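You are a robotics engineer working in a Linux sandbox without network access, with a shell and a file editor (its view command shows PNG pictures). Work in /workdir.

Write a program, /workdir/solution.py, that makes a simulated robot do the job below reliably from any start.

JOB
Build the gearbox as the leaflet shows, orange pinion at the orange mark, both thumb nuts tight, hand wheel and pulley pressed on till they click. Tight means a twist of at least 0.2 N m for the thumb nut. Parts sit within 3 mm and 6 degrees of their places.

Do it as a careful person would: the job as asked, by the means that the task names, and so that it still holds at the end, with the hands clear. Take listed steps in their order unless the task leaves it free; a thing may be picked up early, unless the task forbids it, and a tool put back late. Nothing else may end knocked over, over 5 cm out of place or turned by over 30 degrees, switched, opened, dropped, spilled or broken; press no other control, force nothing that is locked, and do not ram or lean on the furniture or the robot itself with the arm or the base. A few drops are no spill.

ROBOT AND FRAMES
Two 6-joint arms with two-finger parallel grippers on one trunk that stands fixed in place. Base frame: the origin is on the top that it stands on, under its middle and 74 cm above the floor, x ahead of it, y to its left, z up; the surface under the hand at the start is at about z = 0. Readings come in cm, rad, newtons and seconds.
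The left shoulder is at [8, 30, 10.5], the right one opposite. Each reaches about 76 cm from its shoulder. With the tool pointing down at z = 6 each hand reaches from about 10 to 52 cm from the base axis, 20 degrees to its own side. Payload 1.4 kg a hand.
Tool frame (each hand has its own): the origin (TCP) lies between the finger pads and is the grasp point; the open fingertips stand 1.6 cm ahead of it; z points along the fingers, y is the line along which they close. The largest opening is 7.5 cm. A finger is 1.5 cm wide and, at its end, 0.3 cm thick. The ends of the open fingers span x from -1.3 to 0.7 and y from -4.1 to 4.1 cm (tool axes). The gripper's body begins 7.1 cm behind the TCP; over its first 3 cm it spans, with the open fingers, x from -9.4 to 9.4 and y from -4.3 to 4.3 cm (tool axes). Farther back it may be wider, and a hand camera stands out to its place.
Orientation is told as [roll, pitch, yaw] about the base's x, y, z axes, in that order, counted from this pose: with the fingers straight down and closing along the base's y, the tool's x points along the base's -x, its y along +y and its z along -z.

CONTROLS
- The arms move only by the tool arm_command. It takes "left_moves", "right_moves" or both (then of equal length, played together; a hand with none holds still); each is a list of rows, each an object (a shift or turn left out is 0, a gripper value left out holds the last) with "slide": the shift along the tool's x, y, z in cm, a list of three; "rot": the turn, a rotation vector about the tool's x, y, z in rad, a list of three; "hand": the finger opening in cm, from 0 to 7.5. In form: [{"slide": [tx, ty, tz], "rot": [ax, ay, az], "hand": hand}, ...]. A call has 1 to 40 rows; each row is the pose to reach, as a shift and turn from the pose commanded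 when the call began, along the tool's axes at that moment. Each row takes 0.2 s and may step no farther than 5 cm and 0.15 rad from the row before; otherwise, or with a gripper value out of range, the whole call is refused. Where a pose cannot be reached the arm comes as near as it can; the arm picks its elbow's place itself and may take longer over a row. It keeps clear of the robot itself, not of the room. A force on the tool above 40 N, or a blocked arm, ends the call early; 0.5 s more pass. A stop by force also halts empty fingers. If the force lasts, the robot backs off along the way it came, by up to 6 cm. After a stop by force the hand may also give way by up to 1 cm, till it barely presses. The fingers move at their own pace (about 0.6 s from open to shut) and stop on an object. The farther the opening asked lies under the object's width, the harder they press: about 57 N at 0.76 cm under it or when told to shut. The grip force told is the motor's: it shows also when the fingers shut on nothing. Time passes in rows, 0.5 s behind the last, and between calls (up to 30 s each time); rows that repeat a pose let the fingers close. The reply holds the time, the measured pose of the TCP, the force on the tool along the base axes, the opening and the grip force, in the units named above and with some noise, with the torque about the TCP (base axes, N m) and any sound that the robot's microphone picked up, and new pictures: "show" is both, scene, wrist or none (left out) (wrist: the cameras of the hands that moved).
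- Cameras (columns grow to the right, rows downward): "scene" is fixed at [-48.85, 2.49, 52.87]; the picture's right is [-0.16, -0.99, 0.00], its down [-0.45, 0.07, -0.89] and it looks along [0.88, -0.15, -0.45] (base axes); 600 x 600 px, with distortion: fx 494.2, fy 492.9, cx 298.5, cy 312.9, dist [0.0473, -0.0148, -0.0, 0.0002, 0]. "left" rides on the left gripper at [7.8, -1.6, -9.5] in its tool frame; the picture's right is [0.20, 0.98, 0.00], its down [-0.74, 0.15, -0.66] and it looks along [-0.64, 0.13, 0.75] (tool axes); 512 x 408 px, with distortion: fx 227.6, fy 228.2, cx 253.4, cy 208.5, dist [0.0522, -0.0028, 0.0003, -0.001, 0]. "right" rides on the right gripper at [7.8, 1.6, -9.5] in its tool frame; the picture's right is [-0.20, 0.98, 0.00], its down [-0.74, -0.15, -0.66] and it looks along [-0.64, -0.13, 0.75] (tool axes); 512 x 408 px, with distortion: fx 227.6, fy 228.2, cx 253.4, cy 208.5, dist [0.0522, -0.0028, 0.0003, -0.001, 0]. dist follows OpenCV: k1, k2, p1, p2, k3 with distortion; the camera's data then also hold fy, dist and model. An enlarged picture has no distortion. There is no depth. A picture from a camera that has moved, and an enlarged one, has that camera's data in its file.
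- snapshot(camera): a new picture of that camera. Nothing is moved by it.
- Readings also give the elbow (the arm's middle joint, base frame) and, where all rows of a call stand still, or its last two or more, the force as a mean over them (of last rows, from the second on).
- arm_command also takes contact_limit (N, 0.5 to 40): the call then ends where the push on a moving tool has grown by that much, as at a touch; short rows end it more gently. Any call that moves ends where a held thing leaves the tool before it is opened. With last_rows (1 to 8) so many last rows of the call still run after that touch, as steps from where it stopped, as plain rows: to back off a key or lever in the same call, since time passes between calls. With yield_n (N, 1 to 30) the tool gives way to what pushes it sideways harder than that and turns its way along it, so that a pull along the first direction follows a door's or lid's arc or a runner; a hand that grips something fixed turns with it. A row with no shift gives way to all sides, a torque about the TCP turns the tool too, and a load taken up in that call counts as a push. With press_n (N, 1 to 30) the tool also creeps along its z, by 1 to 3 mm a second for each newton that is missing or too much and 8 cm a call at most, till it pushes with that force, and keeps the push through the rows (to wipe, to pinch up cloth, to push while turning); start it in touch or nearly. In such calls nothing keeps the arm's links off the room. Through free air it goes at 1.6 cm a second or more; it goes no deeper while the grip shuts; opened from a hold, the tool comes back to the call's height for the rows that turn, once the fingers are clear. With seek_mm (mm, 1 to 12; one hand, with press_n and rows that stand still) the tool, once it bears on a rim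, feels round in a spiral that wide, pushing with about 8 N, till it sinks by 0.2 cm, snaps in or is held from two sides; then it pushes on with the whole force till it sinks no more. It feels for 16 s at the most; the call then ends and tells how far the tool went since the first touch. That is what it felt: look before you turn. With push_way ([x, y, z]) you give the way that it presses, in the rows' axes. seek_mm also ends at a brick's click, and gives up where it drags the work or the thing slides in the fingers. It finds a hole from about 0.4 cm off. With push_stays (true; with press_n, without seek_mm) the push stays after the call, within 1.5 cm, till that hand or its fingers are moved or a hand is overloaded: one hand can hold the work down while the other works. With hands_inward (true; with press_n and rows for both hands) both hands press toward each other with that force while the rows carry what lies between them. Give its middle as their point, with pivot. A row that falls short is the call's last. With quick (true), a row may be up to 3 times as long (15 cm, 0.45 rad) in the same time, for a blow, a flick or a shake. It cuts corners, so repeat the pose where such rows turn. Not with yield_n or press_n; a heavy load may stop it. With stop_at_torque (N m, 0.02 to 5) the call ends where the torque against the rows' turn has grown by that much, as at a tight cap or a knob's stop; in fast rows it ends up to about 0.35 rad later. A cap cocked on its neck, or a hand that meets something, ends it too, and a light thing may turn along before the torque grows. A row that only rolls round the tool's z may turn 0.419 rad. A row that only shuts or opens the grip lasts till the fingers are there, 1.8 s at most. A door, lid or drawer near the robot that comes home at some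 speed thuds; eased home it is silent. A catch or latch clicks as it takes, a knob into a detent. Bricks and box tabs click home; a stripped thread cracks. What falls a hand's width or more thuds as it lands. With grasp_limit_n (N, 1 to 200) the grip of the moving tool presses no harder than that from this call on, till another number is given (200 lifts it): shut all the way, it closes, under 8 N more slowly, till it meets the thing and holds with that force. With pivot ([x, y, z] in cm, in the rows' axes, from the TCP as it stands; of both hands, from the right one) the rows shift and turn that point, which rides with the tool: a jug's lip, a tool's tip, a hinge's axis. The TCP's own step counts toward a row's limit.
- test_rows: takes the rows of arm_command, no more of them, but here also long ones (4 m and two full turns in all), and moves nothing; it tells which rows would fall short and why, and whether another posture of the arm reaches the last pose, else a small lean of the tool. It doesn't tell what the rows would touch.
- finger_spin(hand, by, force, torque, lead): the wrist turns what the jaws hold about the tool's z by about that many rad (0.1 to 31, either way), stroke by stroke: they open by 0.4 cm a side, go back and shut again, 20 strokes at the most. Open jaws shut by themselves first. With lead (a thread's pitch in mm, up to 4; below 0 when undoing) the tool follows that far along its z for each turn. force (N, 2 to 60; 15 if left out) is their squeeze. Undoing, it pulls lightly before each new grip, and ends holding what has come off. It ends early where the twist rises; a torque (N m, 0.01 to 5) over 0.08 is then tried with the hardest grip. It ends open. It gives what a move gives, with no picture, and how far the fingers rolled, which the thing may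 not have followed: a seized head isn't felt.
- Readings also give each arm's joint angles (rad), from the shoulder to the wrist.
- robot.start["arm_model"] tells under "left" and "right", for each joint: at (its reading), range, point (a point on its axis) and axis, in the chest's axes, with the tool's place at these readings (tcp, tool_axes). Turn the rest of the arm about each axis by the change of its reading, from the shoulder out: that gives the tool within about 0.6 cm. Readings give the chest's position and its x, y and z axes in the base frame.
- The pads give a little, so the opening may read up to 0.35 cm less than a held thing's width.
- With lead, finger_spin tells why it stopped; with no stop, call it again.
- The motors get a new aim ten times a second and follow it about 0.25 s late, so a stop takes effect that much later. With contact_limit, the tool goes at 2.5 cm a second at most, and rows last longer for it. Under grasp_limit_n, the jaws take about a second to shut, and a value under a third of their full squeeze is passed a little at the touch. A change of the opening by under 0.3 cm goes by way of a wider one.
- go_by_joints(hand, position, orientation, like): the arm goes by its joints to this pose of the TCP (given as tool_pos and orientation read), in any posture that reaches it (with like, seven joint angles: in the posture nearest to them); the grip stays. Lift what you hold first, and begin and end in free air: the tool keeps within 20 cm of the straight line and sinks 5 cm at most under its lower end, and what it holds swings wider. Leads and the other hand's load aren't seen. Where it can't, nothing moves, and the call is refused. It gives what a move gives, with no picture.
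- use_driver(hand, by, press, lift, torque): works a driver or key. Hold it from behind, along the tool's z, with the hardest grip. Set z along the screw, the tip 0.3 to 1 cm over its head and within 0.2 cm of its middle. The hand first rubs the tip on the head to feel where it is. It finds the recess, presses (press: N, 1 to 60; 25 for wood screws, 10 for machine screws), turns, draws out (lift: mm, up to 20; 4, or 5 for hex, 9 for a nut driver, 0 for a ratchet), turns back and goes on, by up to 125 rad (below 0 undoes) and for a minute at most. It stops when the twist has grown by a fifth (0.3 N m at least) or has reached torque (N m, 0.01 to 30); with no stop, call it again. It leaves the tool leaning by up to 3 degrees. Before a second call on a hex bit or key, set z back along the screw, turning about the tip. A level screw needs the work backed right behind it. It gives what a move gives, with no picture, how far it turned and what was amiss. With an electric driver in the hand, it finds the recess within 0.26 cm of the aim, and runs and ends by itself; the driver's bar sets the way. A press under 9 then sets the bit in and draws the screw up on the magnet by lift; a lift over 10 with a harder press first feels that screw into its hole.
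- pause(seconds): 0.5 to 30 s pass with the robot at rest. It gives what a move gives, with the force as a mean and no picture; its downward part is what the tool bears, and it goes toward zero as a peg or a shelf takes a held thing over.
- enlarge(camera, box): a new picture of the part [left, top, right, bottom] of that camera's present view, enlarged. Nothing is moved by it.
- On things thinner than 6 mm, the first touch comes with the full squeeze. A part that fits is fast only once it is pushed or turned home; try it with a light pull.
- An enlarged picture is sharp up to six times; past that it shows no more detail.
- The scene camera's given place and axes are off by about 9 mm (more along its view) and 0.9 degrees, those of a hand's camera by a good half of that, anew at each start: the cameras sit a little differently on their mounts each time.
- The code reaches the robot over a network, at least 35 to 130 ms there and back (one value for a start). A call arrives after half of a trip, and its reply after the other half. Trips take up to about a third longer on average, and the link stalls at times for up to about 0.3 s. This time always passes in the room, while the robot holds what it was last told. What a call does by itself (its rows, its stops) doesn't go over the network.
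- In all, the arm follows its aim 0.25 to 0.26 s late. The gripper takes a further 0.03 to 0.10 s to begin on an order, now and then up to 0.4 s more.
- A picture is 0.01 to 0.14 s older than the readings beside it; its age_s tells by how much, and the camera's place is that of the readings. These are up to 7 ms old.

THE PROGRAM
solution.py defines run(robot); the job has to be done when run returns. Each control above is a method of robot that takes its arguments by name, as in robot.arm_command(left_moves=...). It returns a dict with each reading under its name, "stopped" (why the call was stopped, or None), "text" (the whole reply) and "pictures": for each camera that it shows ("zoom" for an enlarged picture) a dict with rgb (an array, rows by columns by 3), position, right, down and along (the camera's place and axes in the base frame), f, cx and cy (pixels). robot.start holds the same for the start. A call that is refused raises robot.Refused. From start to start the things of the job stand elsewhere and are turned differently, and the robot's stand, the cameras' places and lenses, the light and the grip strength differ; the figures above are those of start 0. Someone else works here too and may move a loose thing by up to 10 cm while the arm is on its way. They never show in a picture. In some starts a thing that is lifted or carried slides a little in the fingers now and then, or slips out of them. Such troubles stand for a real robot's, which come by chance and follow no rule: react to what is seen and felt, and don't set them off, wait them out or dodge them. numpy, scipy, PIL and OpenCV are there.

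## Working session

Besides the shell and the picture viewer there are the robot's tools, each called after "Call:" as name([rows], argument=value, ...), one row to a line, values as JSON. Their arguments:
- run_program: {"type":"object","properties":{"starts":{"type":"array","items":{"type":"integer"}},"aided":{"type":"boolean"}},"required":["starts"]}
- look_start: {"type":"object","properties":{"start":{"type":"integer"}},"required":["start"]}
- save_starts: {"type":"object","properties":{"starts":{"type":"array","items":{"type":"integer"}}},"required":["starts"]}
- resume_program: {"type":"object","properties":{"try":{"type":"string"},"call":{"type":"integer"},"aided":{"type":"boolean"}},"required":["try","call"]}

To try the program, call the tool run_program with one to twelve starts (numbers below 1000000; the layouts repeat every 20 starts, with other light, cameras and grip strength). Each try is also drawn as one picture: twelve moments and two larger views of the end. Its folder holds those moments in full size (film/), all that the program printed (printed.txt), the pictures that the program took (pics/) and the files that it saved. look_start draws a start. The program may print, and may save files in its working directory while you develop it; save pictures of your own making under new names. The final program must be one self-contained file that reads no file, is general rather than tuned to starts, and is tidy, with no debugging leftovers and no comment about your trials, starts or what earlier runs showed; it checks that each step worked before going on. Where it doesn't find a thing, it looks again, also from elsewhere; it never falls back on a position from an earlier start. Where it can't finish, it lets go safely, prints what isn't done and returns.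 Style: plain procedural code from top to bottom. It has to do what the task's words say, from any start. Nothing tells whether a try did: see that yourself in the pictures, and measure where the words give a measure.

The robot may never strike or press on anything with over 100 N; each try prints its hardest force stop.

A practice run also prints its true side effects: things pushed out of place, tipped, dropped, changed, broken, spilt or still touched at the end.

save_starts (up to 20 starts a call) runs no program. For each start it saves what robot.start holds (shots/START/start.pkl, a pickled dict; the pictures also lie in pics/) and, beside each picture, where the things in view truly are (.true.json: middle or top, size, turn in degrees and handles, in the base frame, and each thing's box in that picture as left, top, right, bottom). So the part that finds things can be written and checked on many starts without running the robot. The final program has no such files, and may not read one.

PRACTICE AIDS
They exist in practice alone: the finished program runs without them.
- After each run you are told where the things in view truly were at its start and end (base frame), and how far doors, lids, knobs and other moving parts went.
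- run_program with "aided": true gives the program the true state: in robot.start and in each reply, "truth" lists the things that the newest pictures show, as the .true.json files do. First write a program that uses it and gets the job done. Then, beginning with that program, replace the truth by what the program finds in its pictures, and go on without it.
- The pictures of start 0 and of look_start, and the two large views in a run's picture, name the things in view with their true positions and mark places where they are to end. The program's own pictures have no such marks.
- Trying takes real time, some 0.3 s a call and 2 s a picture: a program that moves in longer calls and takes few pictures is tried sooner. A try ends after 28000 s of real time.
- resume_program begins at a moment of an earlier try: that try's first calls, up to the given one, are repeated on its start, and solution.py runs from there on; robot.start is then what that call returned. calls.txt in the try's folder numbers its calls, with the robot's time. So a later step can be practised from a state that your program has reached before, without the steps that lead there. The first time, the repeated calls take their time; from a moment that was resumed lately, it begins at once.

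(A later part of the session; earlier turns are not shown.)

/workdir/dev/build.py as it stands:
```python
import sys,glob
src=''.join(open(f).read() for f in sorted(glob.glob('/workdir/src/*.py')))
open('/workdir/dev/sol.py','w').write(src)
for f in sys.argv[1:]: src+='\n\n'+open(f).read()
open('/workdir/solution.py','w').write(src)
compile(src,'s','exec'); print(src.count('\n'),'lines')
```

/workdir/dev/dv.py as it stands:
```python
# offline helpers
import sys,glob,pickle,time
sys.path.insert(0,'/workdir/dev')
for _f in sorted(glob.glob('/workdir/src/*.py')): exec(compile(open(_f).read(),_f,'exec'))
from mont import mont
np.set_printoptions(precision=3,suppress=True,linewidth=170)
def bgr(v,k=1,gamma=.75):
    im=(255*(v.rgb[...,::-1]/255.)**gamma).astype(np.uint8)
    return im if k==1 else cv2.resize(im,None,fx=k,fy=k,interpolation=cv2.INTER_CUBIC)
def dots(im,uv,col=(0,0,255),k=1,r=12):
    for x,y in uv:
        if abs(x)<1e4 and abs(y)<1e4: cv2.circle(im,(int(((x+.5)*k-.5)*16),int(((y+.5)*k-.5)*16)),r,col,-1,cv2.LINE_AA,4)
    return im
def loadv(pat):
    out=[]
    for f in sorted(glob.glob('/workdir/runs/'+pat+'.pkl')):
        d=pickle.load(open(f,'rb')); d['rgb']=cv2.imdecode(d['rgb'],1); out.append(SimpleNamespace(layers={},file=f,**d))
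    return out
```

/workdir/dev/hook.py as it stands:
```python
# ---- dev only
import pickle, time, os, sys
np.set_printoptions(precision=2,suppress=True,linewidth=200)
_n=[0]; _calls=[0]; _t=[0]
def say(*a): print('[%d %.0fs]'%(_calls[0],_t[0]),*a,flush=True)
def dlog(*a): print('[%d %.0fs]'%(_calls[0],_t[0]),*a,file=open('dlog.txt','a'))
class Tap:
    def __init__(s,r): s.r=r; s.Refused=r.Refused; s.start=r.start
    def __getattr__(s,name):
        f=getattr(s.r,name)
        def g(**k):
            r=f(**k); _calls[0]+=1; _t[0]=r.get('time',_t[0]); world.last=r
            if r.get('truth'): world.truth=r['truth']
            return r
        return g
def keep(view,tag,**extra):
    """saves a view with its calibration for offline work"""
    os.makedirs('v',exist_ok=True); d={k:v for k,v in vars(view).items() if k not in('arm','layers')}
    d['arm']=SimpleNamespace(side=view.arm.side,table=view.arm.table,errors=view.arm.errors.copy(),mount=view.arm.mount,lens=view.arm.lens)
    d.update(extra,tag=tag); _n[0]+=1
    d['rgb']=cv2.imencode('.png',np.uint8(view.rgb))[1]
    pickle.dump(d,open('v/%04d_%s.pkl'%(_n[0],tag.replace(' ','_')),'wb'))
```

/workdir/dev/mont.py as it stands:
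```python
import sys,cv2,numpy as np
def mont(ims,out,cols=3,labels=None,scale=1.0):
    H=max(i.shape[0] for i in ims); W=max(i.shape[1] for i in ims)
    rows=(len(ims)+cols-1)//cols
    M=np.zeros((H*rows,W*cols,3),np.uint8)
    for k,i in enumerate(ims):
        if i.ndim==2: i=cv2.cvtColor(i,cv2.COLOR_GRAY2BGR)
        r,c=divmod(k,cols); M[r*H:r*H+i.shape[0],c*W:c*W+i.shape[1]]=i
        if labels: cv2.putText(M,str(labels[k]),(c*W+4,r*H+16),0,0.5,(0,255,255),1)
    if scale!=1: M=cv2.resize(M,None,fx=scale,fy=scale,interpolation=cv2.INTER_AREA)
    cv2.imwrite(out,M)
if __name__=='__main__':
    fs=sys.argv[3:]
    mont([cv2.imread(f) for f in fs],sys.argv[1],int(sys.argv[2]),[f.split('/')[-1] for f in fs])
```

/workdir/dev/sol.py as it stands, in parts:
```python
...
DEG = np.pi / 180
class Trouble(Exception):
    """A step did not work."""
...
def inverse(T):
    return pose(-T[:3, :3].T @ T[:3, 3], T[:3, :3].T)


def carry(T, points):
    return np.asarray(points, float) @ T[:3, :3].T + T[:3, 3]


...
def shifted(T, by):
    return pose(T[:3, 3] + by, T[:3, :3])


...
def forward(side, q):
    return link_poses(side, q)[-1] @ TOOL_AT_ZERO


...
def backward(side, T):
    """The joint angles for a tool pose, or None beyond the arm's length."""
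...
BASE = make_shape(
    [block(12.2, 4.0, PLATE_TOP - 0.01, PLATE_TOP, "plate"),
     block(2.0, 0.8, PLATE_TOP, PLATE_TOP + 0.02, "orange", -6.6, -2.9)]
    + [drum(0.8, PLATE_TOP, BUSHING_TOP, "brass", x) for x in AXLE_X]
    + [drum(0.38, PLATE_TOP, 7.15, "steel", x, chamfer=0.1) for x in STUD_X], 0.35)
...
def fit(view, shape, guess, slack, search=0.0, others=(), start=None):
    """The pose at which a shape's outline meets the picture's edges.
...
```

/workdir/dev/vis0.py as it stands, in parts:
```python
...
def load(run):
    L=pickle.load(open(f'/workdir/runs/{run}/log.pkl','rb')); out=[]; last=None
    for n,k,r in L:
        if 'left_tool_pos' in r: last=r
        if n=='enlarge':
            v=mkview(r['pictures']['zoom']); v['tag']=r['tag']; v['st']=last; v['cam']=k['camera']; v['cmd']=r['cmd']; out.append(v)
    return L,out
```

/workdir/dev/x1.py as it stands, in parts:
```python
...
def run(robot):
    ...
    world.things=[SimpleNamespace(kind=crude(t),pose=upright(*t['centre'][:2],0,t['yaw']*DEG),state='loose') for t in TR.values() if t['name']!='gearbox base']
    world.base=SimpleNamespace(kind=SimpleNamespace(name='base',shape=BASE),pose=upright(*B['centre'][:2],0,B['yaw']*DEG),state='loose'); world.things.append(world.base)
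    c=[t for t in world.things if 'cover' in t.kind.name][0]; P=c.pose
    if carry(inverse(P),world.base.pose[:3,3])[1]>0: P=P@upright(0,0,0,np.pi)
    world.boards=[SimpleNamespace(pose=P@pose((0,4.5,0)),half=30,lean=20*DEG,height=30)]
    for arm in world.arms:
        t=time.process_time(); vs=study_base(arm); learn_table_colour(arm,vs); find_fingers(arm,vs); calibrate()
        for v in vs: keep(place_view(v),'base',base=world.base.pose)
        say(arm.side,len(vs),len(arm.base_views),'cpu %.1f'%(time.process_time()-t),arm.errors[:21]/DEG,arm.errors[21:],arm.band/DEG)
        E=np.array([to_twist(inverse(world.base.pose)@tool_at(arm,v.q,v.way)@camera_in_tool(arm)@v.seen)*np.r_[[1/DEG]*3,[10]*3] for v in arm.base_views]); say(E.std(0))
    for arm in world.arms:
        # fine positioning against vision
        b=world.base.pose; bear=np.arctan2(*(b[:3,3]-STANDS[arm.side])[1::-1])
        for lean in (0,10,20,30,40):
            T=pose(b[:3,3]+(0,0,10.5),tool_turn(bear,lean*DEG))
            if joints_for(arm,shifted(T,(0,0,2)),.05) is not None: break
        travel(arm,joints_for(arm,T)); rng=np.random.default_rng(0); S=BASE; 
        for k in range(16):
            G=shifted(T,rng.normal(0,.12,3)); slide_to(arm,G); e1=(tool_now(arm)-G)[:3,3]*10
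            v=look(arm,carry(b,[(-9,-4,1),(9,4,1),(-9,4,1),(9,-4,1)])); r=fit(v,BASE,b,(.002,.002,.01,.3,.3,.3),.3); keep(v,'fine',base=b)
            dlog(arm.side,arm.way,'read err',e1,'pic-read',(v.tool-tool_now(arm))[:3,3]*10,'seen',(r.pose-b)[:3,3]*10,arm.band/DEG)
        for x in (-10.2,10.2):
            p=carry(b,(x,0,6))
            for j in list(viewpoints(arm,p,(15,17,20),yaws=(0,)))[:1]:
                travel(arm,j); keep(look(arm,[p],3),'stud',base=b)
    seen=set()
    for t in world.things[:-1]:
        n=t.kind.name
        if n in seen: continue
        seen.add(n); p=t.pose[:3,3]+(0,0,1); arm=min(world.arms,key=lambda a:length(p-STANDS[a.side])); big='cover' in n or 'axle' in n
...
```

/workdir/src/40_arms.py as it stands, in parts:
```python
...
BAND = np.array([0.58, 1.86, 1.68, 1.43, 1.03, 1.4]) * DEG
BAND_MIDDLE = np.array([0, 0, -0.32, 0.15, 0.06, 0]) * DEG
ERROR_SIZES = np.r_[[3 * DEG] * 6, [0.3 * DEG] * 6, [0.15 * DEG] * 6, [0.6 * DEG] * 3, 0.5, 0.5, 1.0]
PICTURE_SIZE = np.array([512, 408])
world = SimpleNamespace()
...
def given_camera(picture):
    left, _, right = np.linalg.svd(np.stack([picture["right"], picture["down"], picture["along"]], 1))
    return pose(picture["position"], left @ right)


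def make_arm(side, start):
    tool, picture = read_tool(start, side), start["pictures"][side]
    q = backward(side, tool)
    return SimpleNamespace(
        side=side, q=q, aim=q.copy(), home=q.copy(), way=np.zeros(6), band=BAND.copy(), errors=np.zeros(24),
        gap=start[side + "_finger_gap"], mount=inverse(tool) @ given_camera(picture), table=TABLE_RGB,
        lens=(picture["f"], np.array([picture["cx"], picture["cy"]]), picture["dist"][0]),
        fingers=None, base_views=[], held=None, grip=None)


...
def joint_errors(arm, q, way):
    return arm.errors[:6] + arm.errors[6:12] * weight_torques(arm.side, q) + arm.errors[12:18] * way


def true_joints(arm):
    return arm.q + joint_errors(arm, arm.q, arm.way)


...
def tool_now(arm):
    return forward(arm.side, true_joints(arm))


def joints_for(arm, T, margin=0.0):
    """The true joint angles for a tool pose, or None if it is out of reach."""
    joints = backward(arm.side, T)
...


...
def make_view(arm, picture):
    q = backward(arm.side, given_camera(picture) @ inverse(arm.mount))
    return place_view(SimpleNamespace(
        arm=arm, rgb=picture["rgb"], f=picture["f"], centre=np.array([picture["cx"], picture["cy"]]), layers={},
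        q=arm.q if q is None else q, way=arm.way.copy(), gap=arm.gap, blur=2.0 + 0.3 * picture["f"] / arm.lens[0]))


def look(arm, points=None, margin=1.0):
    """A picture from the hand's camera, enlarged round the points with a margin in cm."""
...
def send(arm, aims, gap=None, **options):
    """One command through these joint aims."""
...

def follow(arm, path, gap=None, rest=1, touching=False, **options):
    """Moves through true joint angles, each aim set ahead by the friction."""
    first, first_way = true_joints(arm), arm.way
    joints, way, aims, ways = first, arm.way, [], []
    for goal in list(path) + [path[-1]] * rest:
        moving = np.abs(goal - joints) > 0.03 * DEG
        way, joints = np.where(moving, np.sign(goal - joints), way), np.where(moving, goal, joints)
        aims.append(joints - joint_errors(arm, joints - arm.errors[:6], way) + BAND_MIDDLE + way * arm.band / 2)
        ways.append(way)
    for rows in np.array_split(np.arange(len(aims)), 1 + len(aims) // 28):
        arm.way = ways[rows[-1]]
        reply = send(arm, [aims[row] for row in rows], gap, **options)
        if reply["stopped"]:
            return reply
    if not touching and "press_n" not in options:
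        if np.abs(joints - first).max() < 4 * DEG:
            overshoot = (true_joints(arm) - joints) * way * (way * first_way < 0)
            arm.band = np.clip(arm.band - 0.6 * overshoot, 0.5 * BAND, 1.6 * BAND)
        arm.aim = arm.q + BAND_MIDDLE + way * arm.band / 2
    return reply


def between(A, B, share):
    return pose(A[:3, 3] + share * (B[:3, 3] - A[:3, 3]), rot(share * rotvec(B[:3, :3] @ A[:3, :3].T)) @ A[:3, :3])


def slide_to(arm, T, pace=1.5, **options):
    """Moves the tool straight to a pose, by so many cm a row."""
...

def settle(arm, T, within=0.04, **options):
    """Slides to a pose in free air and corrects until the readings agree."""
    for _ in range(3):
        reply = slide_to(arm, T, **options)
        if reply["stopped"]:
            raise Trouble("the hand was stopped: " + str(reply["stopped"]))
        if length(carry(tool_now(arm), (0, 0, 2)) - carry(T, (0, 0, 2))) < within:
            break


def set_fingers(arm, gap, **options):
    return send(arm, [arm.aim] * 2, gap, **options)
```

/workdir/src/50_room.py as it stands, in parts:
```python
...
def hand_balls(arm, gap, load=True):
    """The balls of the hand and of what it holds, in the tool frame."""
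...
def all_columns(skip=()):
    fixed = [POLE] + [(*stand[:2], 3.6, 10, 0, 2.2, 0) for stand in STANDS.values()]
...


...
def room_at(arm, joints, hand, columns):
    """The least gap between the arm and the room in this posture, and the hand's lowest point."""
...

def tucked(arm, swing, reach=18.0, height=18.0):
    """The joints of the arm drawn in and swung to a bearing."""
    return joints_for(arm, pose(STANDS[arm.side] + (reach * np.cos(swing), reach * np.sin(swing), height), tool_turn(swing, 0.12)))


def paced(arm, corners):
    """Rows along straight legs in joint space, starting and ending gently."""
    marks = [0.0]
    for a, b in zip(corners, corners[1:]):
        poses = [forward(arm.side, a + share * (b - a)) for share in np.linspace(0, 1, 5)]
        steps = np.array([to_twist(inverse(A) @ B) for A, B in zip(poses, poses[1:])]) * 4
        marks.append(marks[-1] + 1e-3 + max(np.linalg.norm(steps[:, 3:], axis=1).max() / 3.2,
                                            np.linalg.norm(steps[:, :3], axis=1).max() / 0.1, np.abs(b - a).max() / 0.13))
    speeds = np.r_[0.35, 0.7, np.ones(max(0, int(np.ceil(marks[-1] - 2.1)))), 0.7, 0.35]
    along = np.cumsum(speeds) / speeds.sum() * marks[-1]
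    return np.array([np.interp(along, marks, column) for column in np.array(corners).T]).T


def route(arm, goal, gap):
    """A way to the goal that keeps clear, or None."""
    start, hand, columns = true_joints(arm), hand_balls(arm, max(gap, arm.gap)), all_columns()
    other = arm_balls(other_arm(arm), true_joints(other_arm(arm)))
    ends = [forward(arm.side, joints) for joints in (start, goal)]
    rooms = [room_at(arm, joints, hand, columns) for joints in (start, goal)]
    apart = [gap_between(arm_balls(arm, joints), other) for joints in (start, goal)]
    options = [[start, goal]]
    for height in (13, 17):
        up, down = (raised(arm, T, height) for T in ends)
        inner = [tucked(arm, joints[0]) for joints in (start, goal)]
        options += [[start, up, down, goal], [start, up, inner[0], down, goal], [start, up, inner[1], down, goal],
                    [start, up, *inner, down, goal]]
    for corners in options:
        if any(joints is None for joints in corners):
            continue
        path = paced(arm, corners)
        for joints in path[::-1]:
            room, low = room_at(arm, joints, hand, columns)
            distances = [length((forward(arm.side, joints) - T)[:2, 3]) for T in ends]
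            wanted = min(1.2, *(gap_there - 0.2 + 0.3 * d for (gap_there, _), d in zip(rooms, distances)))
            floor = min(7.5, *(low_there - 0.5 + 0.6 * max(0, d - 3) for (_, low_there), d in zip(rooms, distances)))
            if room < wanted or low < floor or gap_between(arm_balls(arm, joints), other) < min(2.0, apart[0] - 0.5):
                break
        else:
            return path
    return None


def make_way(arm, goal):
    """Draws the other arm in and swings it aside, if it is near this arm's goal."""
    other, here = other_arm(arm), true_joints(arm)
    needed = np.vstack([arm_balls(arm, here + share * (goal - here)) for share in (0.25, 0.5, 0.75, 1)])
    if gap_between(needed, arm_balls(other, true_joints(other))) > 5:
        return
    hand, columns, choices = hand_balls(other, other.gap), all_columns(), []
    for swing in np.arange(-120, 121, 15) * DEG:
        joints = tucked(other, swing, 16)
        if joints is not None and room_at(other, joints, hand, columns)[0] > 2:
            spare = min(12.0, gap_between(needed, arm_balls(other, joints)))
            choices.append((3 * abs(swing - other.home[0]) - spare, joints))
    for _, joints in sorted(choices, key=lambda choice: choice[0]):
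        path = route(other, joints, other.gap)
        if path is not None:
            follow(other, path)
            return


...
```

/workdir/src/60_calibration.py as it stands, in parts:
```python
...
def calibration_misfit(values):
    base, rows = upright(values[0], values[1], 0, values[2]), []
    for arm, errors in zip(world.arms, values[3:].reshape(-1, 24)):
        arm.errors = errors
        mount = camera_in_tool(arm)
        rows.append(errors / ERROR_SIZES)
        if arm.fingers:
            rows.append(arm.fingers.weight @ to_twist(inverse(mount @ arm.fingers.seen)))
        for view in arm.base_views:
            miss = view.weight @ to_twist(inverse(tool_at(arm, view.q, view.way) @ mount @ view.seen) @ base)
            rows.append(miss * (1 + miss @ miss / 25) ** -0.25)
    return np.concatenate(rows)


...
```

Call:
run_program(starts=[8,21,14], aided=true)

```text
start 8: the program crashed; ended at 68 s after 56 calls; force stops 0; side effects: none; picture: runs/009_start8/film.png
truly, at the start (base frame, cm): gearbox base middle [26.0, 7.7, 3.7], turned 100.0 degrees; steel axle middle [46.4, 30.3, 3.2], turned -104.0 degrees; steel axle middle [45.6, 26.8, 3.2], turned -104.0 degrees; steel axle middle [44.7, 23.3, 3.2], turned -104.0 degrees; steel axle middle [43.9, 19.8, 3.2], turned -104.0 degrees; short spacer middle [14.7, -2.9, 0.6], turned 117.0 degrees; short spacer middle [35.3, 1.1, 0.6], turned 124.0 degrees; short spacer middle [47.1, 12.6, 0.6], turned -58.0 degrees; short spacer middle [35.8, 5.6, 0.6], turned -23.0 degrees; pillar sleeve middle [31.0, 27.9, 2.0], turned -34.0 degrees; pillar sleeve middle [44.6, 36.4, 2.0], turned 39.0 degrees; input pinion middle [20.5, -21.1, 2.8], turned -116.0 degrees; double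 gear middle [34.3, -21.8, 1.2], turned -84.0 degrees; double gear middle [46.5, -33.4, 1.2], turned -67.0 degrees; output gear middle [27.2, -17.7, 1.6], turned -93.0 degrees; acrylic cover middle [47.2, -2.2, 1.9], turned -89.0 degrees
truly, at the end (base frame, cm): gearbox base middle [26.0, 7.7, 3.7], turned 100.0 degrees; steel axle middle [46.4, 30.3, 3.2], turned -104.0 degrees; steel axle middle [45.6, 26.8, 3.2], turned -104.0 degrees; steel axle middle [44.7, 23.3, 3.2], turned -104.0 degrees; steel axle middle [43.9, 19.8, 3.2], turned -104.0 degrees; short spacer middle [14.7, -2.9, 0.6], turned 117.0 degrees; short spacer middle [35.3, 1.1, 0.6], turned 124.0 degrees; short spacer middle [47.1, 12.6, 0.6], turned -58.0 degrees; short spacer middle [35.8, 5.6, 0.6], turned -23.0 degrees; pillar sleeve middle [31.0, 27.9, 2.0], turned -34.0 degrees; pillar sleeve middle [44.6, 36.4, 2.0], turned 39.0 degrees; input pinion middle [20.5, -21.1, 2.8], turned -116.0 degrees; double gear middle [34.3, -21.8, 1.2], turned -84.0 degrees; double gear middle [46.5, -33.4, 1.2], turned -67.0 degrees; output gear middle [27.2, -17.7, 1.6], turned -93.0 degrees; acrylic cover middle [47.2, -2.2, 1.9], turned -89.0 degrees
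[16 25s] left 8 8 cpu 2.4 [ 0.   -0.33  0.02 -1.23 -0.54  2.47  0.    0.1   0.06 -0.02  0.37  0.   -0.09 -0.02  0.09 -0.01 -0.01 -0.09  0.4   0.03 -0.21] [ 0.3   0.07 -0.74] [0.58 1.86 1.68 1.43 1.03 1.4 ]
[16 25s] [0.32 0.2  0.18 0.55 0.4  0.62]
[23 45s] right 3 2 cpu 4.1 [ 0.62  0.54 -0.44 -1.64  1.41  1.79  0.   -0.06  0.07  0.05  0.06  0.    0.   -0.   -0.    0.   -0.11  0.    0.22 -0.5   0.02] [ 0.34 -0.01 -0.92] [0.58 1.86 1.68 1.43 1.03 1.4 ]
[23 45s] [0.05 0.03 0.04 0.28 0.25 0.12]
Traceback (most recent call last):
  File "solution.py", line 970, in run
    travel(arm,j); keep(look(arm,[p],3),'stud',base=b)
    ~~~~~~^^^^^^^
  File "solution.py", line 759, in travel
    raise Trouble("there is no clear way")
<run_path>.Trouble: there is no clear way

start 21: the program crashed; ended at 74 s after 57 calls; force stops 0; side effects: none; picture: runs/009_start21/film.png
truly, at the start (base frame, cm): gearbox base middle [20.9, 2.5, 3.7], turned -30.0 degrees; steel axle middle [41.0, 40.7, 3.2], turned -91.0 degrees; steel axle middle [41.0, 37.1, 3.2], turned -91.0 degrees; steel axle middle [40.9, 33.5, 3.2], turned -91.0 degrees; steel axle middle [40.9, 29.9, 3.2], turned -91.0 degrees; short spacer middle [33.8, 51.9, 0.6], turned -11.0 degrees; short spacer middle [32.1, 18.8, 0.6], turned 75.0 degrees; short spacer middle [50.7, 31.6, 0.6], turned 1.0 degrees; short spacer middle [25.8, 18.0, 0.6], turned -146.0 degrees; pillar sleeve middle [40.7, 22.2, 2.0], turned -95.0 degrees; pillar sleeve middle [45.1, 19.3, 2.0], turned 65.0 degrees; input pinion middle [21.2, -14.6, 2.8], turned 138.0 degrees; double gear middle [36.7, -12.3, 1.2], turned -172.0 degrees; double gear middle [36.8, -23.5, 1.2], turned 44.0 degrees; acrylic cover middle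 [46.5, 3.8, 1.9], turned -97.0 degrees; thumb nut middle [47.3, -13.7, 0.7], turned -6.0 degrees
truly, at the end (base frame, cm): gearbox base middle [20.9, 2.5, 3.7], turned -30.0 degrees; steel axle middle [41.0, 40.7, 3.2], turned -91.0 degrees; steel axle middle [41.0, 37.1, 3.2], turned -91.0 degrees; steel axle middle [40.9, 33.5, 3.2], turned -91.0 degrees; steel axle middle [40.9, 29.9, 3.2], turned -91.0 degrees; short spacer middle [33.8, 51.9, 0.6], turned -11.0 degrees; short spacer middle [32.1, 18.8, 0.6], turned 75.0 degrees; short spacer middle [50.7, 31.6, 0.6], turned 1.0 degrees; short spacer middle [25.8, 18.0, 0.6], turned -146.0 degrees; pillar sleeve middle [40.7, 22.2, 2.0], turned -95.0 degrees; pillar sleeve middle [45.1, 19.3, 2.0], turned 65.0 degrees; input pinion middle [21.2, -14.6, 2.8], turned 138.0 degrees; double gear middle [36.7, -12.3, 1.2], turned -172.0 degrees; double gear middle [36.8, -23.5, 1.2], turned 44.0 degrees; output gear middle [15.3, -21.6, 1.6], turned -63.0 degrees; acrylic cover middle [46.5, 3.8, 1.9], turned -97.0 degrees
[16 30s] left 8 7 cpu 2.1 [-0.   -0.13 -1.04 -2.01 -0.49 -3.16 -0.    0.05  0.38  0.09 -0.06  0.   -0.16 -0.08 -0.12 -0.05 -0.08 -0.12  0.2   0.22 -0.04] [ 0.64 -0.11 -0.48] [0.58 1.86 1.68 1.43 1.03 1.4 ]
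[16 30s] [0.21 0.42 0.34 0.26 0.45 0.41]
[22 46s] right 3 3 cpu 4.5 [ 1.8  -0.07  0.08 -2.72  4.1  -1.82  0.    0.06 -0.04 -0.   -0.11  0.   -0.25 -0.06  0.13 -0.12 -0.01 -0.05  0.04 -1.06 -0.38] [ 0.59 -0.83  1.97] [0.58 1.86 1.68 1.43 1.03 1.4 ]
[22 46s] [0.38 0.12 0.08 0.44 0.59 0.48]
Traceback (most recent call last):
  File "solution.py", line 970, in run
    travel(arm,j); keep(look(arm,[p],3),'stud',base=b)
    ~~~~~~^^^^^^^
  File "solution.py", line 759, in travel
    raise Trouble("there is no clear way")
<run_path>.Trouble: there is no clear way

start 14: the program crashed; ended at 50 s after 27 calls; force stops 0; side effects: none; picture: runs/009_start14/film.png
truly, at the start (base frame, cm): gearbox base middle [23.3, -3.8, 3.7], turned 176.0 degrees; steel axle middle [49.1, 29.1, 3.2], turned -103.0 degrees; steel axle middle [48.3, 25.6, 3.2], turned -103.0 degrees; steel axle middle [47.5, 22.1, 3.2], turned -103.0 degrees; steel axle middle [46.7, 18.6, 3.2], turned -103.0 degrees; short spacer middle [29.5, 5.9, 0.6], turned 172.0 degrees; short spacer middle [34.1, 8.4, 0.6], turned 10.0 degrees; short spacer middle [11.5, 16.9, 0.6], turned -76.0 degrees; short spacer middle [32.0, 15.0, 0.6], turned -103.0 degrees; pillar sleeve middle [41.1, 18.6, 2.0], turned -130.0 degrees; pillar sleeve middle [49.1, 12.0, 2.0], turned 25.0 degrees; input pinion middle [23.7, -25.8, 2.8], turned 39.0 degrees; double gear middle [30.1, -15.7, 1.2], turned 157.0 degrees; double gear middle [40.4, -35.7, 1.2], turned -63.0 degrees; output gear middle [32.3, -25.2, 1.6], turned 74.0 degrees; acrylic cover middle [44.0, -3.0, 1.9], turned -90.0 degrees
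truly, at the end (base frame, cm): gearbox base middle [23.3, -3.8, 3.7], turned 176.0 degrees; steel axle middle [49.1, 29.1, 3.2], turned -103.0 degrees; steel axle middle [48.3, 25.6, 3.2], turned -103.0 degrees; steel axle middle [47.5, 22.1, 3.2], turned -103.0 degrees; steel axle middle [46.7, 18.6, 3.2], turned -103.0 degrees; short spacer middle [29.5, 5.9, 0.6], turned 172.0 degrees; short spacer middle [34.1, 8.4, 0.6], turned 10.0 degrees; short spacer middle [11.5, 16.9, 0.6], turned -76.0 degrees; short spacer middle [32.0, 15.0, 0.6], turned -103.0 degrees; pillar sleeve middle [41.1, 18.6, 2.0], turned -130.0 degrees; pillar sleeve middle [49.1, 12.0, 2.0], turned 25.0 degrees; input pinion middle [23.7, -25.8, 2.8], turned 39.0 degrees; double gear middle [30.1, -15.7, 1.2], turned 157.0 degrees; output gear middle [32.3, -25.2, 1.6], turned 74.0 degrees; acrylic cover middle [44.0, -3.0, 1.9], turned -90.0 degrees; hand wheel middle [50.1, -38.5, 1.6], turned -176.0 degrees
[17 30s] left 8 7 cpu 1.9 [ 0.    0.41 -1.11 -0.32 -0.81 -2.3   0.    0.04  0.21  0.16  0.07  0.   -0.14 -0.05 -0.02 -0.02 -0.13 -0.02 -0.04  0.13 -0.66] [-0.15 -0.48  0.01] [0.58 1.86 1.68 1.43 1.03 1.4 ]
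[17 30s] [0.33 0.35 0.31 0.34 0.41 0.5 ]
[27 50s] right 5 5 cpu 4.0 [ 1.06  0.44 -2.54 -2.3   1.95 -2.41  0.    0.    0.42  0.04  0.23  0.   -0.25  0.02 -0.08  0.11  0.03 -0.22  0.19 -0.78 -0.33] [ 0.21 -0.19 -0.11] [0.58 1.86 1.68 1.43 1.03 1.4 ]
[27 50s] [0.33 0.13 0.32 0.41 0.49 0.4 ]
Traceback (most recent call last):
  File "solution.py", line 962, in run
    travel(arm,joints_for(arm,T)); rng=np.random.default_rng(0); S=BASE;
    ~~~~~~^^^^^^^^^^^^^^^^^^^^^^^
  File "solution.py", line 759, in travel
    raise Trouble("there is no clear way")
<run_path>.Trouble: there is no clear way
```

```bash
cd /workdir && cut -c1-170 runs/009_start8/dlog.txt; tail -8 runs/009_start21/dlog.txt | cut -c1-170; cat runs/009_start8/calls.txt | sed -n '14,26p' | cut -c1-200
```

```text
[26 51s] left [-1.  1. -1.  1.  1. -1.] read err [-0.86 -0.24 -0.55] pic-read [-0.09 -0.69  0.44] seen [-1.29  0.69 -0.33] [0.54 1.86 1.64 1.33 1.03 1.4 ]
[28 52s] left [-1. -1.  1. -1. -1.  1.] read err [-0.36  1.15 -0.76] pic-read [-0.16 -0.96  0.16] seen [-0.97  1.25 -1.18] [0.54 1.87 1.52 1.36 0.96 1.24]
[30 53s] left [ 1. -1.  1. -1.  1.  1.] read err [ 0.53  0.   -0.09] pic-read [-0.4  -0.94  0.21] seen [-1.2   1.18 -1.34] [0.5  1.87 1.52 1.36 0.91 1.24]
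[32 54s] left [-1. -1.  1.  1. -1. -1.] read err [0.22 0.19 0.44] pic-read [-0.12 -0.7   0.17] seen [-1.45  2.02 -0.96] [0.53 1.87 1.52 1.37 0.84 0.99]
[34 56s] left [-1. -1.  1. -1.  1.  1.] read err [-0.42 -0.62  0.6 ] pic-read [ 0.05 -1.04  0.31] seen [-1.52  0.72 -1.16] [0.53 1.87 1.52 1.39 0.79 1.1 ]
[36 57s] left [ 1.  1. -1.  1. -1.  1.] read err [-0.68  0.25 -0.07] pic-read [ 0.12 -0.9   0.12] seen [-0.2   1.35 -0.58] [0.62 1.79 1.45 1.23 0.73 1.1 ]
[38 58s] left [ 1. -1.  1. -1.  1.  1.] read err [ 0.18  0.8  -0.88] pic-read [ 0.11 -0.83  0.05] seen [-0.92  1.27 -1.2 ] [0.62 1.87 1.42 1.26 0.67 1.1 ]
[40 59s] left [-1.  1. -1.  1. -1.  1.] read err [ 0.75 -0.23  1.53] pic-read [-0.24 -0.75  0.01] seen [-0.81  0.78 -0.51] [0.62 1.98 1.31 1.24 0.6  1.1 ]
[42 60s] left [ 1. -1.  1. -1.  1. -1.] read err [ 0.7  -0.69  1.05] pic-read [-0.17 -0.82  0.35] seen [-1.07  1.33 -1.19] [0.57 1.98 1.49 1.29 0.58 0.9 ]
[44 61s] left [-1. -1.  1.  1.  1. -1.] read err [-0.15  0.03 -0.91] pic-read [-0.16 -0.58 -0.04] seen [-2.01  1.8  -1.15] [0.58 1.98 1.49 1.33 0.58 0.9 ]
[46 62s] left [-1. -1.  1. -1. -1.  1.] read err [ 0.28 -0.55 -0.54] pic-read [-0.15 -0.63  0.13] seen [-1.34  1.35 -0.97] [0.58 1.98 1.49 1.3  0.58 0.9 ]
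[48 63s] left [ 1.  1. -1.  1. -1.  1.] read err [-0.41 -0.03 -0.57] pic-read [ 0.02 -1.07  0.15] seen [-0.43  1.07 -0.49] [0.64 1.98 1.56 1.34 0.58 0.9 ]
[50 64s] left [-1. -1. -1.  1.  1. -1.] read err [-0.51  0.73  0.5 ] pic-read [ 0.12 -0.68  0.17] seen [-1.09  0.5  -0.13] [0.67 1.91 1.56 1.34 0.52 1.05]
[52 66s] left [ 1.  1. -1.  1. -1. -1.] read err [-0.43  1.02 -0.37] pic-read [ 0.12 -0.78  0.46] seen [ 0.09  1.46 -0.27] [0.67 2.11 1.56 1.34 0.52 1.05]
[54 66s] left [ 1. -1.  1. -1.  1.  1.] read err [ 0.79 -1.92  0.34] pic-read [-0.18 -0.85  0.08] seen [-0.81  1.46 -1.23] [0.67 2.16 1.71 1.22 0.52 1.21]
[56 68s] left [-1. -1.  1.  1.  1.  1.] read err [-0.14 -0.49  0.76] pic-read [-0.17 -0.63 -0.07] seen [-1.93  1.68 -1.14] [0.63 2.16 1.71 1.22 0.52 1.21]
[41 63s] left [-1. -1.  1. -1.  1. -1.] read err [-0.08 -0.27 -0.23] pic-read [-0.73 -0.26 -0.  ] seen [0.38 0.41 0.5 ] [0.85 2.22 1.95 1.31 1.14 0.91]
[43 64s] left [-1. -1.  1.  1. -1. -1.] read err [-0.94  1.22 -1.45] pic-read [-0.84  0.24 -0.23] seen [0.43 0.84 0.34] [0.85 2.22 1.95 1.37 1.02 0.91]
[45 65s] left [ 1. -1. -1. -1.  1.  1.] read err [ 0.8  -2.03  0.36] pic-read [-0.35 -0.28 -0.4 ] seen [ 0.12  0.97 -0.55] [0.89 2.22 2.05 0.95 1.08 1.04]
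[47 66s] left [ 1.  1. -1.  1.  1.  1.] read err [ 0.61  0.39 -0.1 ] pic-read [-0.83  0.02 -0.38] seen [-0.6   1.32 -0.  ] [0.89 2.1  2.05 0.81 1.08 1.04]
[49 68s] left [-1. -1.  1. -1.  1. -1.] read err [-1.35  1.22 -2.47] pic-read [-1.08  0.2   0.04] seen [0.02 0.6  0.43] [0.85 2.21 1.8  0.79 1.08 1.02]
[51 69s] left [ 1.  1. -1.  1. -1.  1.] read err [ 0.97 -1.6   1.6 ] pic-read [-0.8   0.13 -0.24] seen [-0.2   1.32 -0.18] [0.82 2.08 1.4  0.71 1.15 0.93]
[53 70s] left [ 1. -1.  1. -1. -1.  1.] read err [-0.47  1.97 -0.82] pic-read [-0.97 -0.   -0.07] seen [0.14 0.47 0.11] [0.82 1.99 1.13 0.72 1.15 0.93]
[55 71s] left [-1. -1. -1.  1. -1. -1.] read err [-0.35  0.47 -0.63] pic-read [-1.08 -0.43 -0.07] seen [-0.11  1.19 -0.3 ] [0.83 1.99 1.23 0.74 1.15 0.89]
14 22.6 s enlarge
15 25.4 s arm_command
16 25.5 s enlarge
17 32.1 s arm_command
18 32.1 s enlarge
19 36.0 s arm_command
20 36.0 s enlarge
21 41.3 s arm_command
22 45.3 s arm_command
23 45.4 s enlarge
24 50.2 s arm_command
25 51.2 s arm_command
26 51.3 s enlarge
```

View /workdir/runs/009_start8/film.png

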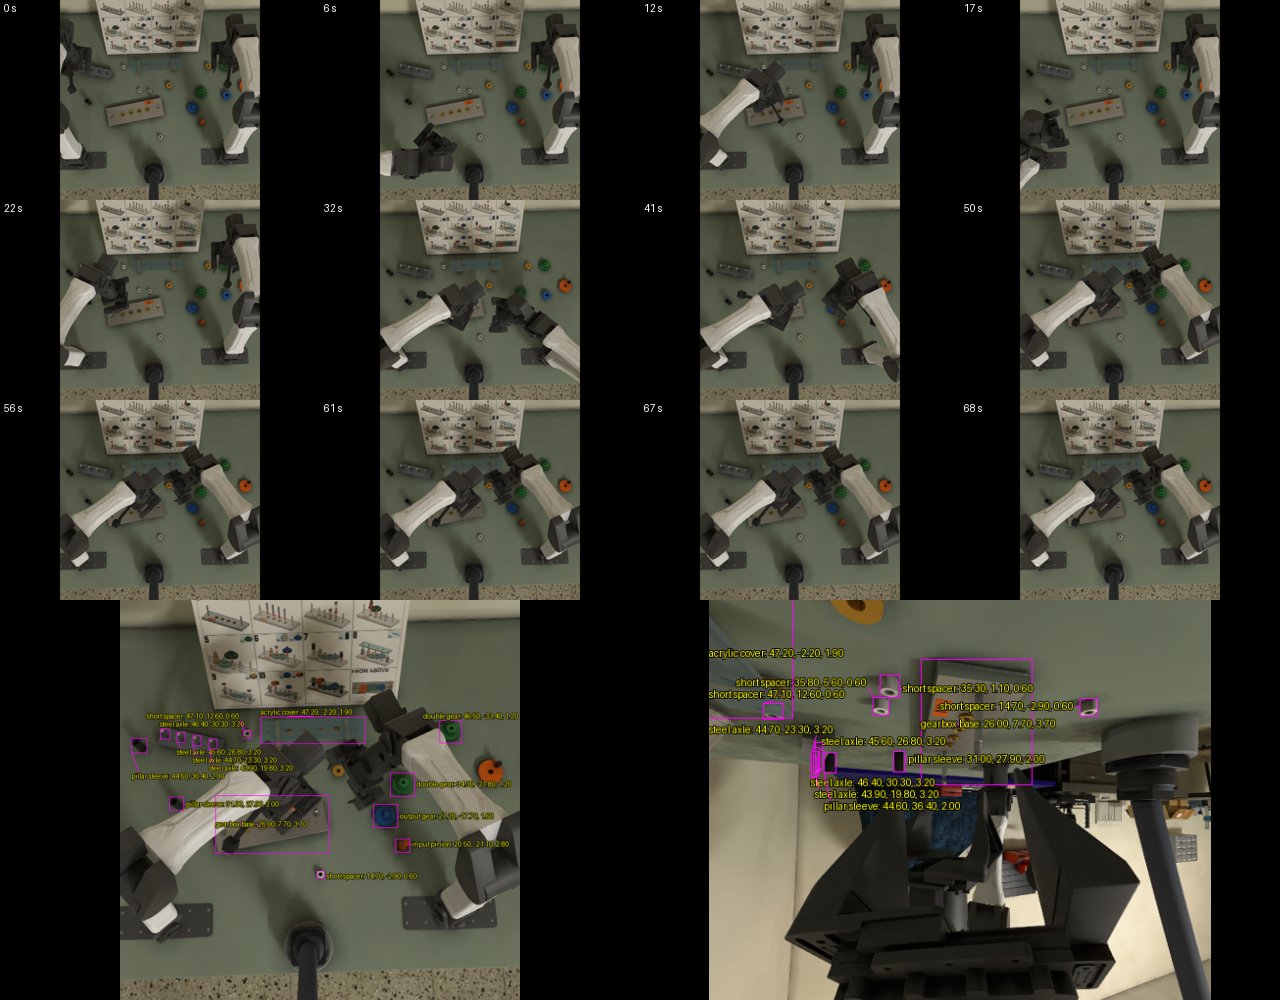

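```bash
cd /workdir && python3 - <<'E'
s=open('src/40_arms.py').read()
s=s.replace(" band=BAND.copy(),","")
s=s.replace('''    q = backward(arm.side, given_camera(picture) @ inverse(arm.mount))
    return place_view''','''    return place_view''').replace("q=arm.q if q is None else q, way=arm.way.copy()","q=arm.q, way=arm.way")
i=s.index("def follow("); j=s.index("def between")
s=s[:i]+'''def follow(arm, path, gap=None, rest=1, touching=False, **options):
    """Moves through true joint angles, each aim set ahead by the friction."""
    joints, way, aims, ways = true_joints(arm), arm.way, [], []
    for goal in list(path) + [path[-1]] * rest:
        moving = ((goal - joints) * way > 0) | (np.abs(goal - joints) > 0.12 * DEG)
        way, joints = np.where(moving, np.sign(goal - joints), way), np.where(moving, goal, joints)
        aims.append(joints - joint_errors(arm, joints - arm.errors[:6], way) + BAND_MIDDLE + way * BAND / 2)
        ways.append(way)
    for rows in np.array_split(np.arange(len(aims)), 1 + len(aims) // 28):
        arm.way = ways[rows[-1]]
        reply = send(arm, [aims[row] for row in rows], gap, **options)
        if reply["stopped"]:
            return reply
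    if not touching and "press_n" not in options:
        arm.aim = arm.q + BAND_MIDDLE + way * BAND / 2
    return reply


'''+s[j:]
i=s.index("def settle("); j=s.index("def set_fingers")
s=s[:i]+'''def settle(arm, T, gap=None):
    """Takes up a pose close by, with every joint arriving the way that it will go on downward."""
    goal, lower = joints_for(arm, T, -0.03), joints_for(arm, shifted(T, (0, 0, -1)), -0.1)
    if goal is None or lower is None:
        raise Trouble("a pose is out of reach")
    way = np.where(np.abs(lower - goal) > 0.1 * DEG, np.sign(lower - goal), 1)
    run_up = way * np.maximum(0.45 * DEG, 0.4 * np.abs(lower - goal))
    reply = follow(arm, [goal - share * run_up for share in (1, 1, 0.5, 0.15, 0)], gap)
    if reply["stopped"]:
        raise Trouble("the hand was stopped: " + str(reply["stopped"]))


'''+s[j:]
s=s.replace("ERROR_SIZES = np.r_[[3 * DEG] * 6, [0.3 * DEG] * 6, [0.15 * DEG] * 6,","USUAL_ERRORS = np.r_[[0] * 6, 0, 0.05, 0.15, 0.2, 0.1, 0, [-0.12] * 6, [0] * 6] * DEG\nERROR_SIZES = np.r_[[3 * DEG] * 6, [0.2 * DEG] * 6, [0.08 * DEG] * 6,").replace("errors=np.zeros(24)","errors=USUAL_ERRORS.copy()")
open('src/40_arms.py','w').write(s)
s=open('src/60_calibration.py').read().replace("rows.append(errors / ERROR_SIZES)","rows.append((errors - USUAL_ERRORS) / ERROR_SIZES)"); open('src/60_calibration.py','w').write(s)
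E
cat > /tmp/a.py <<'E'
exec(open('/workdir/dev/dv.py').read())
st=pickle.load(open('shots/8/start.pkl','rb')); world.arms=[make_arm(h,st) for h in('left','right')]; world.boards=[]; world.things=[]
a=world.arms[0]
for r in (14,16,18,20,22):
  for z in (14,16,18,20,24):
    j=tucked(a,0,r,z); print(r,z,None if j is None else (np.degrees(j).round(0)[1:4],np.round(room_at(a,j,hand_balls(a,7.5),all_columns()),1)),end=' | ')
  print()
E
python3 /tmp/a.py
```

```text
14 14 (array([-26.,  30., -11.]), array([ 3. , 12.3])) | 14 16 (array([-25.,  25.,  -7.]), array([ 3. , 14.3])) | 14 18 None | 14 20 None | 14 24 None | 
16 14 (array([-21.,  27., -13.]), array([ 3. , 12.3])) | 16 16 (array([-20.,  22.,  -9.]), array([ 3. , 14.3])) | 16 18 (array([-19.,  17.,  -5.]), array([ 3. , 16.3])) | 16 20 None | 16 24 None | 
18 14 (array([-17.,  25., -15.]), array([ 3. , 12.3])) | 18 16 (array([-16.,  20., -10.]), array([ 3. , 14.3])) | 18 18 (array([-15.,  14.,  -6.]), array([ 3. , 16.3])) | 18 20 None | 18 24 None | 
20 14 (array([-12.,  21., -16.]), array([ 3. , 12.3])) | 20 16 (array([-12.,  16., -11.]), array([ 3. , 14.3])) | 20 18 (array([-11.,  11.,  -7.]), array([ 3. , 16.3])) | 20 20 None | 20 24 None | 
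22 14 (array([ -8.,  18., -17.]), array([ 3. , 12.3])) | 22 16 (array([ -8.,  13., -12.]), array([ 3. , 14.3])) | 22 18 (array([-7.,  7., -8.]), array([ 3. , 16.3])) | 22 20 None | 22 24 None | 
```

```bash
cd /workdir && python3 - <<'E'
s=open('src/50_room.py').read()
i=s.index("def tucked("); j=s.index("def paced")
s=s[:i]+'''def tucked(swing):
    """The joints of an arm drawn in and swung to a bearing."""
    return np.array([swing, -24 * DEG, 20 * DEG, -13 * DEG, 0, 0])


'''+s[j:]
s=s.replace("tucked(arm, joints[0])","tucked(joints[0])").replace("tucked(other, swing, 16)","tucked(swing)").replace("if joints is not None and room_at(other","if room_at(other")
open('src/50_room.py','w').write(s)
s=open('dev/x1.py').read()
s=s.replace("for k in range(16):","for k in range(8):").replace("slide_to(arm,G);","settle(arm,G);").replace(",arm.band/DEG)",")").replace("'pic-read',(v.tool-tool_now(arm))[:3,3]*10,","").replace("(r.pose-b)[:3,3]*10)","(r.pose-b)[:3,3]*10,'net',e1-(r.pose-b)[:3,3]*10)")
s=s.replace("        for x in (-10.2,10.2):","        G=tool_now(arm)\n        for k in range(1,5):\n            slide_to(arm,shifted(G,(0,0,-.4*k))); v=look(arm,carry(b,[(-9,-4,1),(9,4,1),(-9,4,1),(9,-4,1)])); r=fit(v,BASE,b,(.002,.002,.01,.3,.3,.3),.3); dlog('down',arm.way,(tool_now(arm)-G)[:3,3]*10,(r.pose-b)[:3,3]*10)\n        for x in (-10.2,10.2):")
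open('dev/x1.py','w').write(s)
E
cat > /tmp/a.py <<'E'
exec(open('/workdir/dev/dv.py').read())
print(forward('left',tucked(0)))
E
python3 /tmp/a.py; python3 dev/build.py dev/hook.py dev/x1.py
```

```text
[[-0.956  0.     0.292 24.102]
 [ 0.     1.     0.    30.   ]
 [-0.292  0.    -0.956 18.046]
 [ 0.     0.     0.     1.   ]]
983 lines
```

Call:
run_program(starts=[8,14], aided=true)

```text
start 8: the program crashed; ended at 131 s after 94 calls; force stops 0; side effects: none; picture: runs/010_start8/film.png
truly, at the start (base frame, cm): gearbox base middle [26.0, 7.7, 3.7], turned 100.0 degrees; steel axle middle [46.4, 30.3, 3.2], turned -104.0 degrees; steel axle middle [45.6, 26.8, 3.2], turned -104.0 degrees; steel axle middle [44.7, 23.3, 3.2], turned -104.0 degrees; steel axle middle [43.9, 19.8, 3.2], turned -104.0 degrees; short spacer middle [14.7, -2.9, 0.6], turned 117.0 degrees; short spacer middle [35.3, 1.1, 0.6], turned 124.0 degrees; short spacer middle [47.1, 12.6, 0.6], turned -58.0 degrees; short spacer middle [35.8, 5.6, 0.6], turned -23.0 degrees; pillar sleeve middle [31.0, 27.9, 2.0], turned -34.0 degrees; pillar sleeve middle [44.6, 36.4, 2.0], turned 39.0 degrees; input pinion middle [20.5, -21.1, 2.8], turned -116.0 degrees; double gear middle [34.3, -21.8, 1.2], turned -84.0 degrees; double gear middle [46.5, -33.4, 1.2], turned -67.0 degrees; output gear middle [27.2, -17.7, 1.6], turned -93.0 degrees; acrylic cover middle [47.2, -2.2, 1.9], turned -89.0 degrees
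truly, at the end (base frame, cm): gearbox base middle [26.0, 7.7, 3.7], turned 100.0 degrees; steel axle middle [46.4, 30.3, 3.2], turned -104.0 degrees; steel axle middle [45.6, 26.8, 3.2], turned -104.0 degrees; steel axle middle [44.7, 23.3, 3.2], turned -104.0 degrees; steel axle middle [43.9, 19.8, 3.2], turned -104.0 degrees; short spacer middle [14.7, -2.9, 0.6], turned 117.0 degrees; short spacer middle [35.3, 1.1, 0.6], turned 124.0 degrees; short spacer middle [47.1, 12.6, 0.6], turned -58.0 degrees; short spacer middle [35.8, 5.6, 0.6], turned -23.0 degrees; pillar sleeve middle [31.0, 27.9, 2.0], turned -34.0 degrees; pillar sleeve middle [44.6, 36.4, 2.0], turned 39.0 degrees; input pinion middle [20.5, -21.1, 2.8], turned -116.0 degrees; double gear middle [34.3, -21.8, 1.2], turned -84.0 degrees; double gear middle [46.5, -33.4, 1.2], turned -67.0 degrees; output gear middle [27.2, -17.7, 1.6], turned -93.0 degrees; acrylic cover middle [47.2, -2.2, 1.9], turned -89.0 degrees
[16 26s] left 8 8 cpu 2.4 [ 0.   -0.22 -0.56 -1.2  -0.49  2.76  0.    0.09  0.14  0.15  0.32 -0.   -0.16 -0.11 -0.07 -0.05 -0.03 -0.07  0.36  0.07 -0.36] [ 0.28  0.07 -0.7 ]
[16 26s] [0.32 0.18 0.17 0.48 0.62 0.55]
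[34 62s] right 8 8 cpu 5.1 [ 0.65 -0.1  -0.61 -2.02  1.51  2.35  0.    0.05  0.14  0.29  0.12  0.   -0.17 -0.12 -0.09  0.   -0.13 -0.09  0.52 -0.21 -0.09] [ 0.28  0.05 -0.88]
[34 62s] [0.22 0.19 0.19 0.47 0.29 0.68]
Traceback (most recent call last):
  File "solution.py", line 971, in run
    travel(arm,j); keep(look(arm,[p],3),'stud',base=b)
    ~~~~~~^^^^^^^
  File "solution.py", line 760, in travel
    raise Trouble("the arm did not arrive: " + str(reply["stopped"]))
<run_path>.Trouble: the arm did not arrive: None

start 14: the program ran to its end; ended at 231 s after 169 calls; force stops 0; side effects: none; picture: runs/010_start14/film.png
truly, at the start (base frame, cm): gearbox base middle [23.3, -3.8, 3.7], turned 176.0 degrees; steel axle middle [49.1, 29.1, 3.2], turned -103.0 degrees; steel axle middle [48.3, 25.6, 3.2], turned -103.0 degrees; steel axle middle [47.5, 22.1, 3.2], turned -103.0 degrees; steel axle middle [46.7, 18.6, 3.2], turned -103.0 degrees; short spacer middle [29.5, 5.9, 0.6], turned 172.0 degrees; short spacer middle [34.1, 8.4, 0.6], turned 10.0 degrees; short spacer middle [11.5, 16.9, 0.6], turned -76.0 degrees; short spacer middle [32.0, 15.0, 0.6], turned -103.0 degrees; pillar sleeve middle [41.1, 18.6, 2.0], turned -130.0 degrees; pillar sleeve middle [49.1, 12.0, 2.0], turned 25.0 degrees; input pinion middle [23.7, -25.8, 2.8], turned 39.0 degrees; double gear middle [30.1, -15.7, 1.2], turned 157.0 degrees; double gear middle [40.4, -35.7, 1.2], turned -63.0 degrees; output gear middle [32.3, -25.2, 1.6], turned 74.0 degrees; acrylic cover middle [44.0, -3.0, 1.9], turned -90.0 degrees
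truly, at the end (base frame, cm): gearbox base middle [23.3, -3.8, 3.7], turned 176.0 degrees; steel axle middle [49.1, 29.1, 3.2], turned -103.0 degrees; steel axle middle [48.3, 25.6, 3.2], turned -103.0 degrees; steel axle middle [47.5, 22.1, 3.2], turned -103.0 degrees; steel axle middle [46.7, 18.6, 3.2], turned -103.0 degrees; short spacer middle [29.5, 5.9, 0.6], turned 172.0 degrees; short spacer middle [34.1, 8.4, 0.6], turned 10.0 degrees; short spacer middle [11.5, 16.9, 0.6], turned -76.0 degrees; short spacer middle [32.0, 15.0, 0.6], turned -103.0 degrees; pillar sleeve middle [41.1, 18.6, 2.0], turned -130.0 degrees; pillar sleeve middle [49.1, 12.0, 2.0], turned 25.0 degrees; input pinion middle [23.7, -25.8, 2.8], turned 39.0 degrees; double gear middle [30.1, -15.7, 1.2], turned 157.0 degrees; double gear middle [40.4, -35.7, 1.2], turned -63.0 degrees; output gear middle [32.3, -25.2, 1.6], turned 74.0 degrees; acrylic cover middle [44.0, -3.0, 1.9], turned -90.0 degrees
[16 30s] left 8 7 cpu 2.1 [ 0.    0.11 -0.54 -0.55 -0.81 -2.42 -0.    0.05  0.16  0.27  0.1  -0.   -0.13 -0.11 -0.11 -0.04 -0.09 -0.07  0.07  0.19 -0.59] [-0.16 -0.47 -0.  ]
[16 30s] [0.32 0.33 0.24 0.43 0.43 0.5 ]
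[34 66s] right 8 8 cpu 4.2 [ 0.84  0.19 -1.1  -2.25  1.87 -2.72  0.    0.04  0.17  0.13  0.22  0.   -0.16 -0.13 -0.15 -0.18 -0.07 -0.08 -0.01 -0.75 -0.18] [ 0.21 -0.27 -0.04]
[34 66s] [0.36 0.12 0.2  0.33 0.7  0.39]
[169 231s] cpu 10.598418698
```

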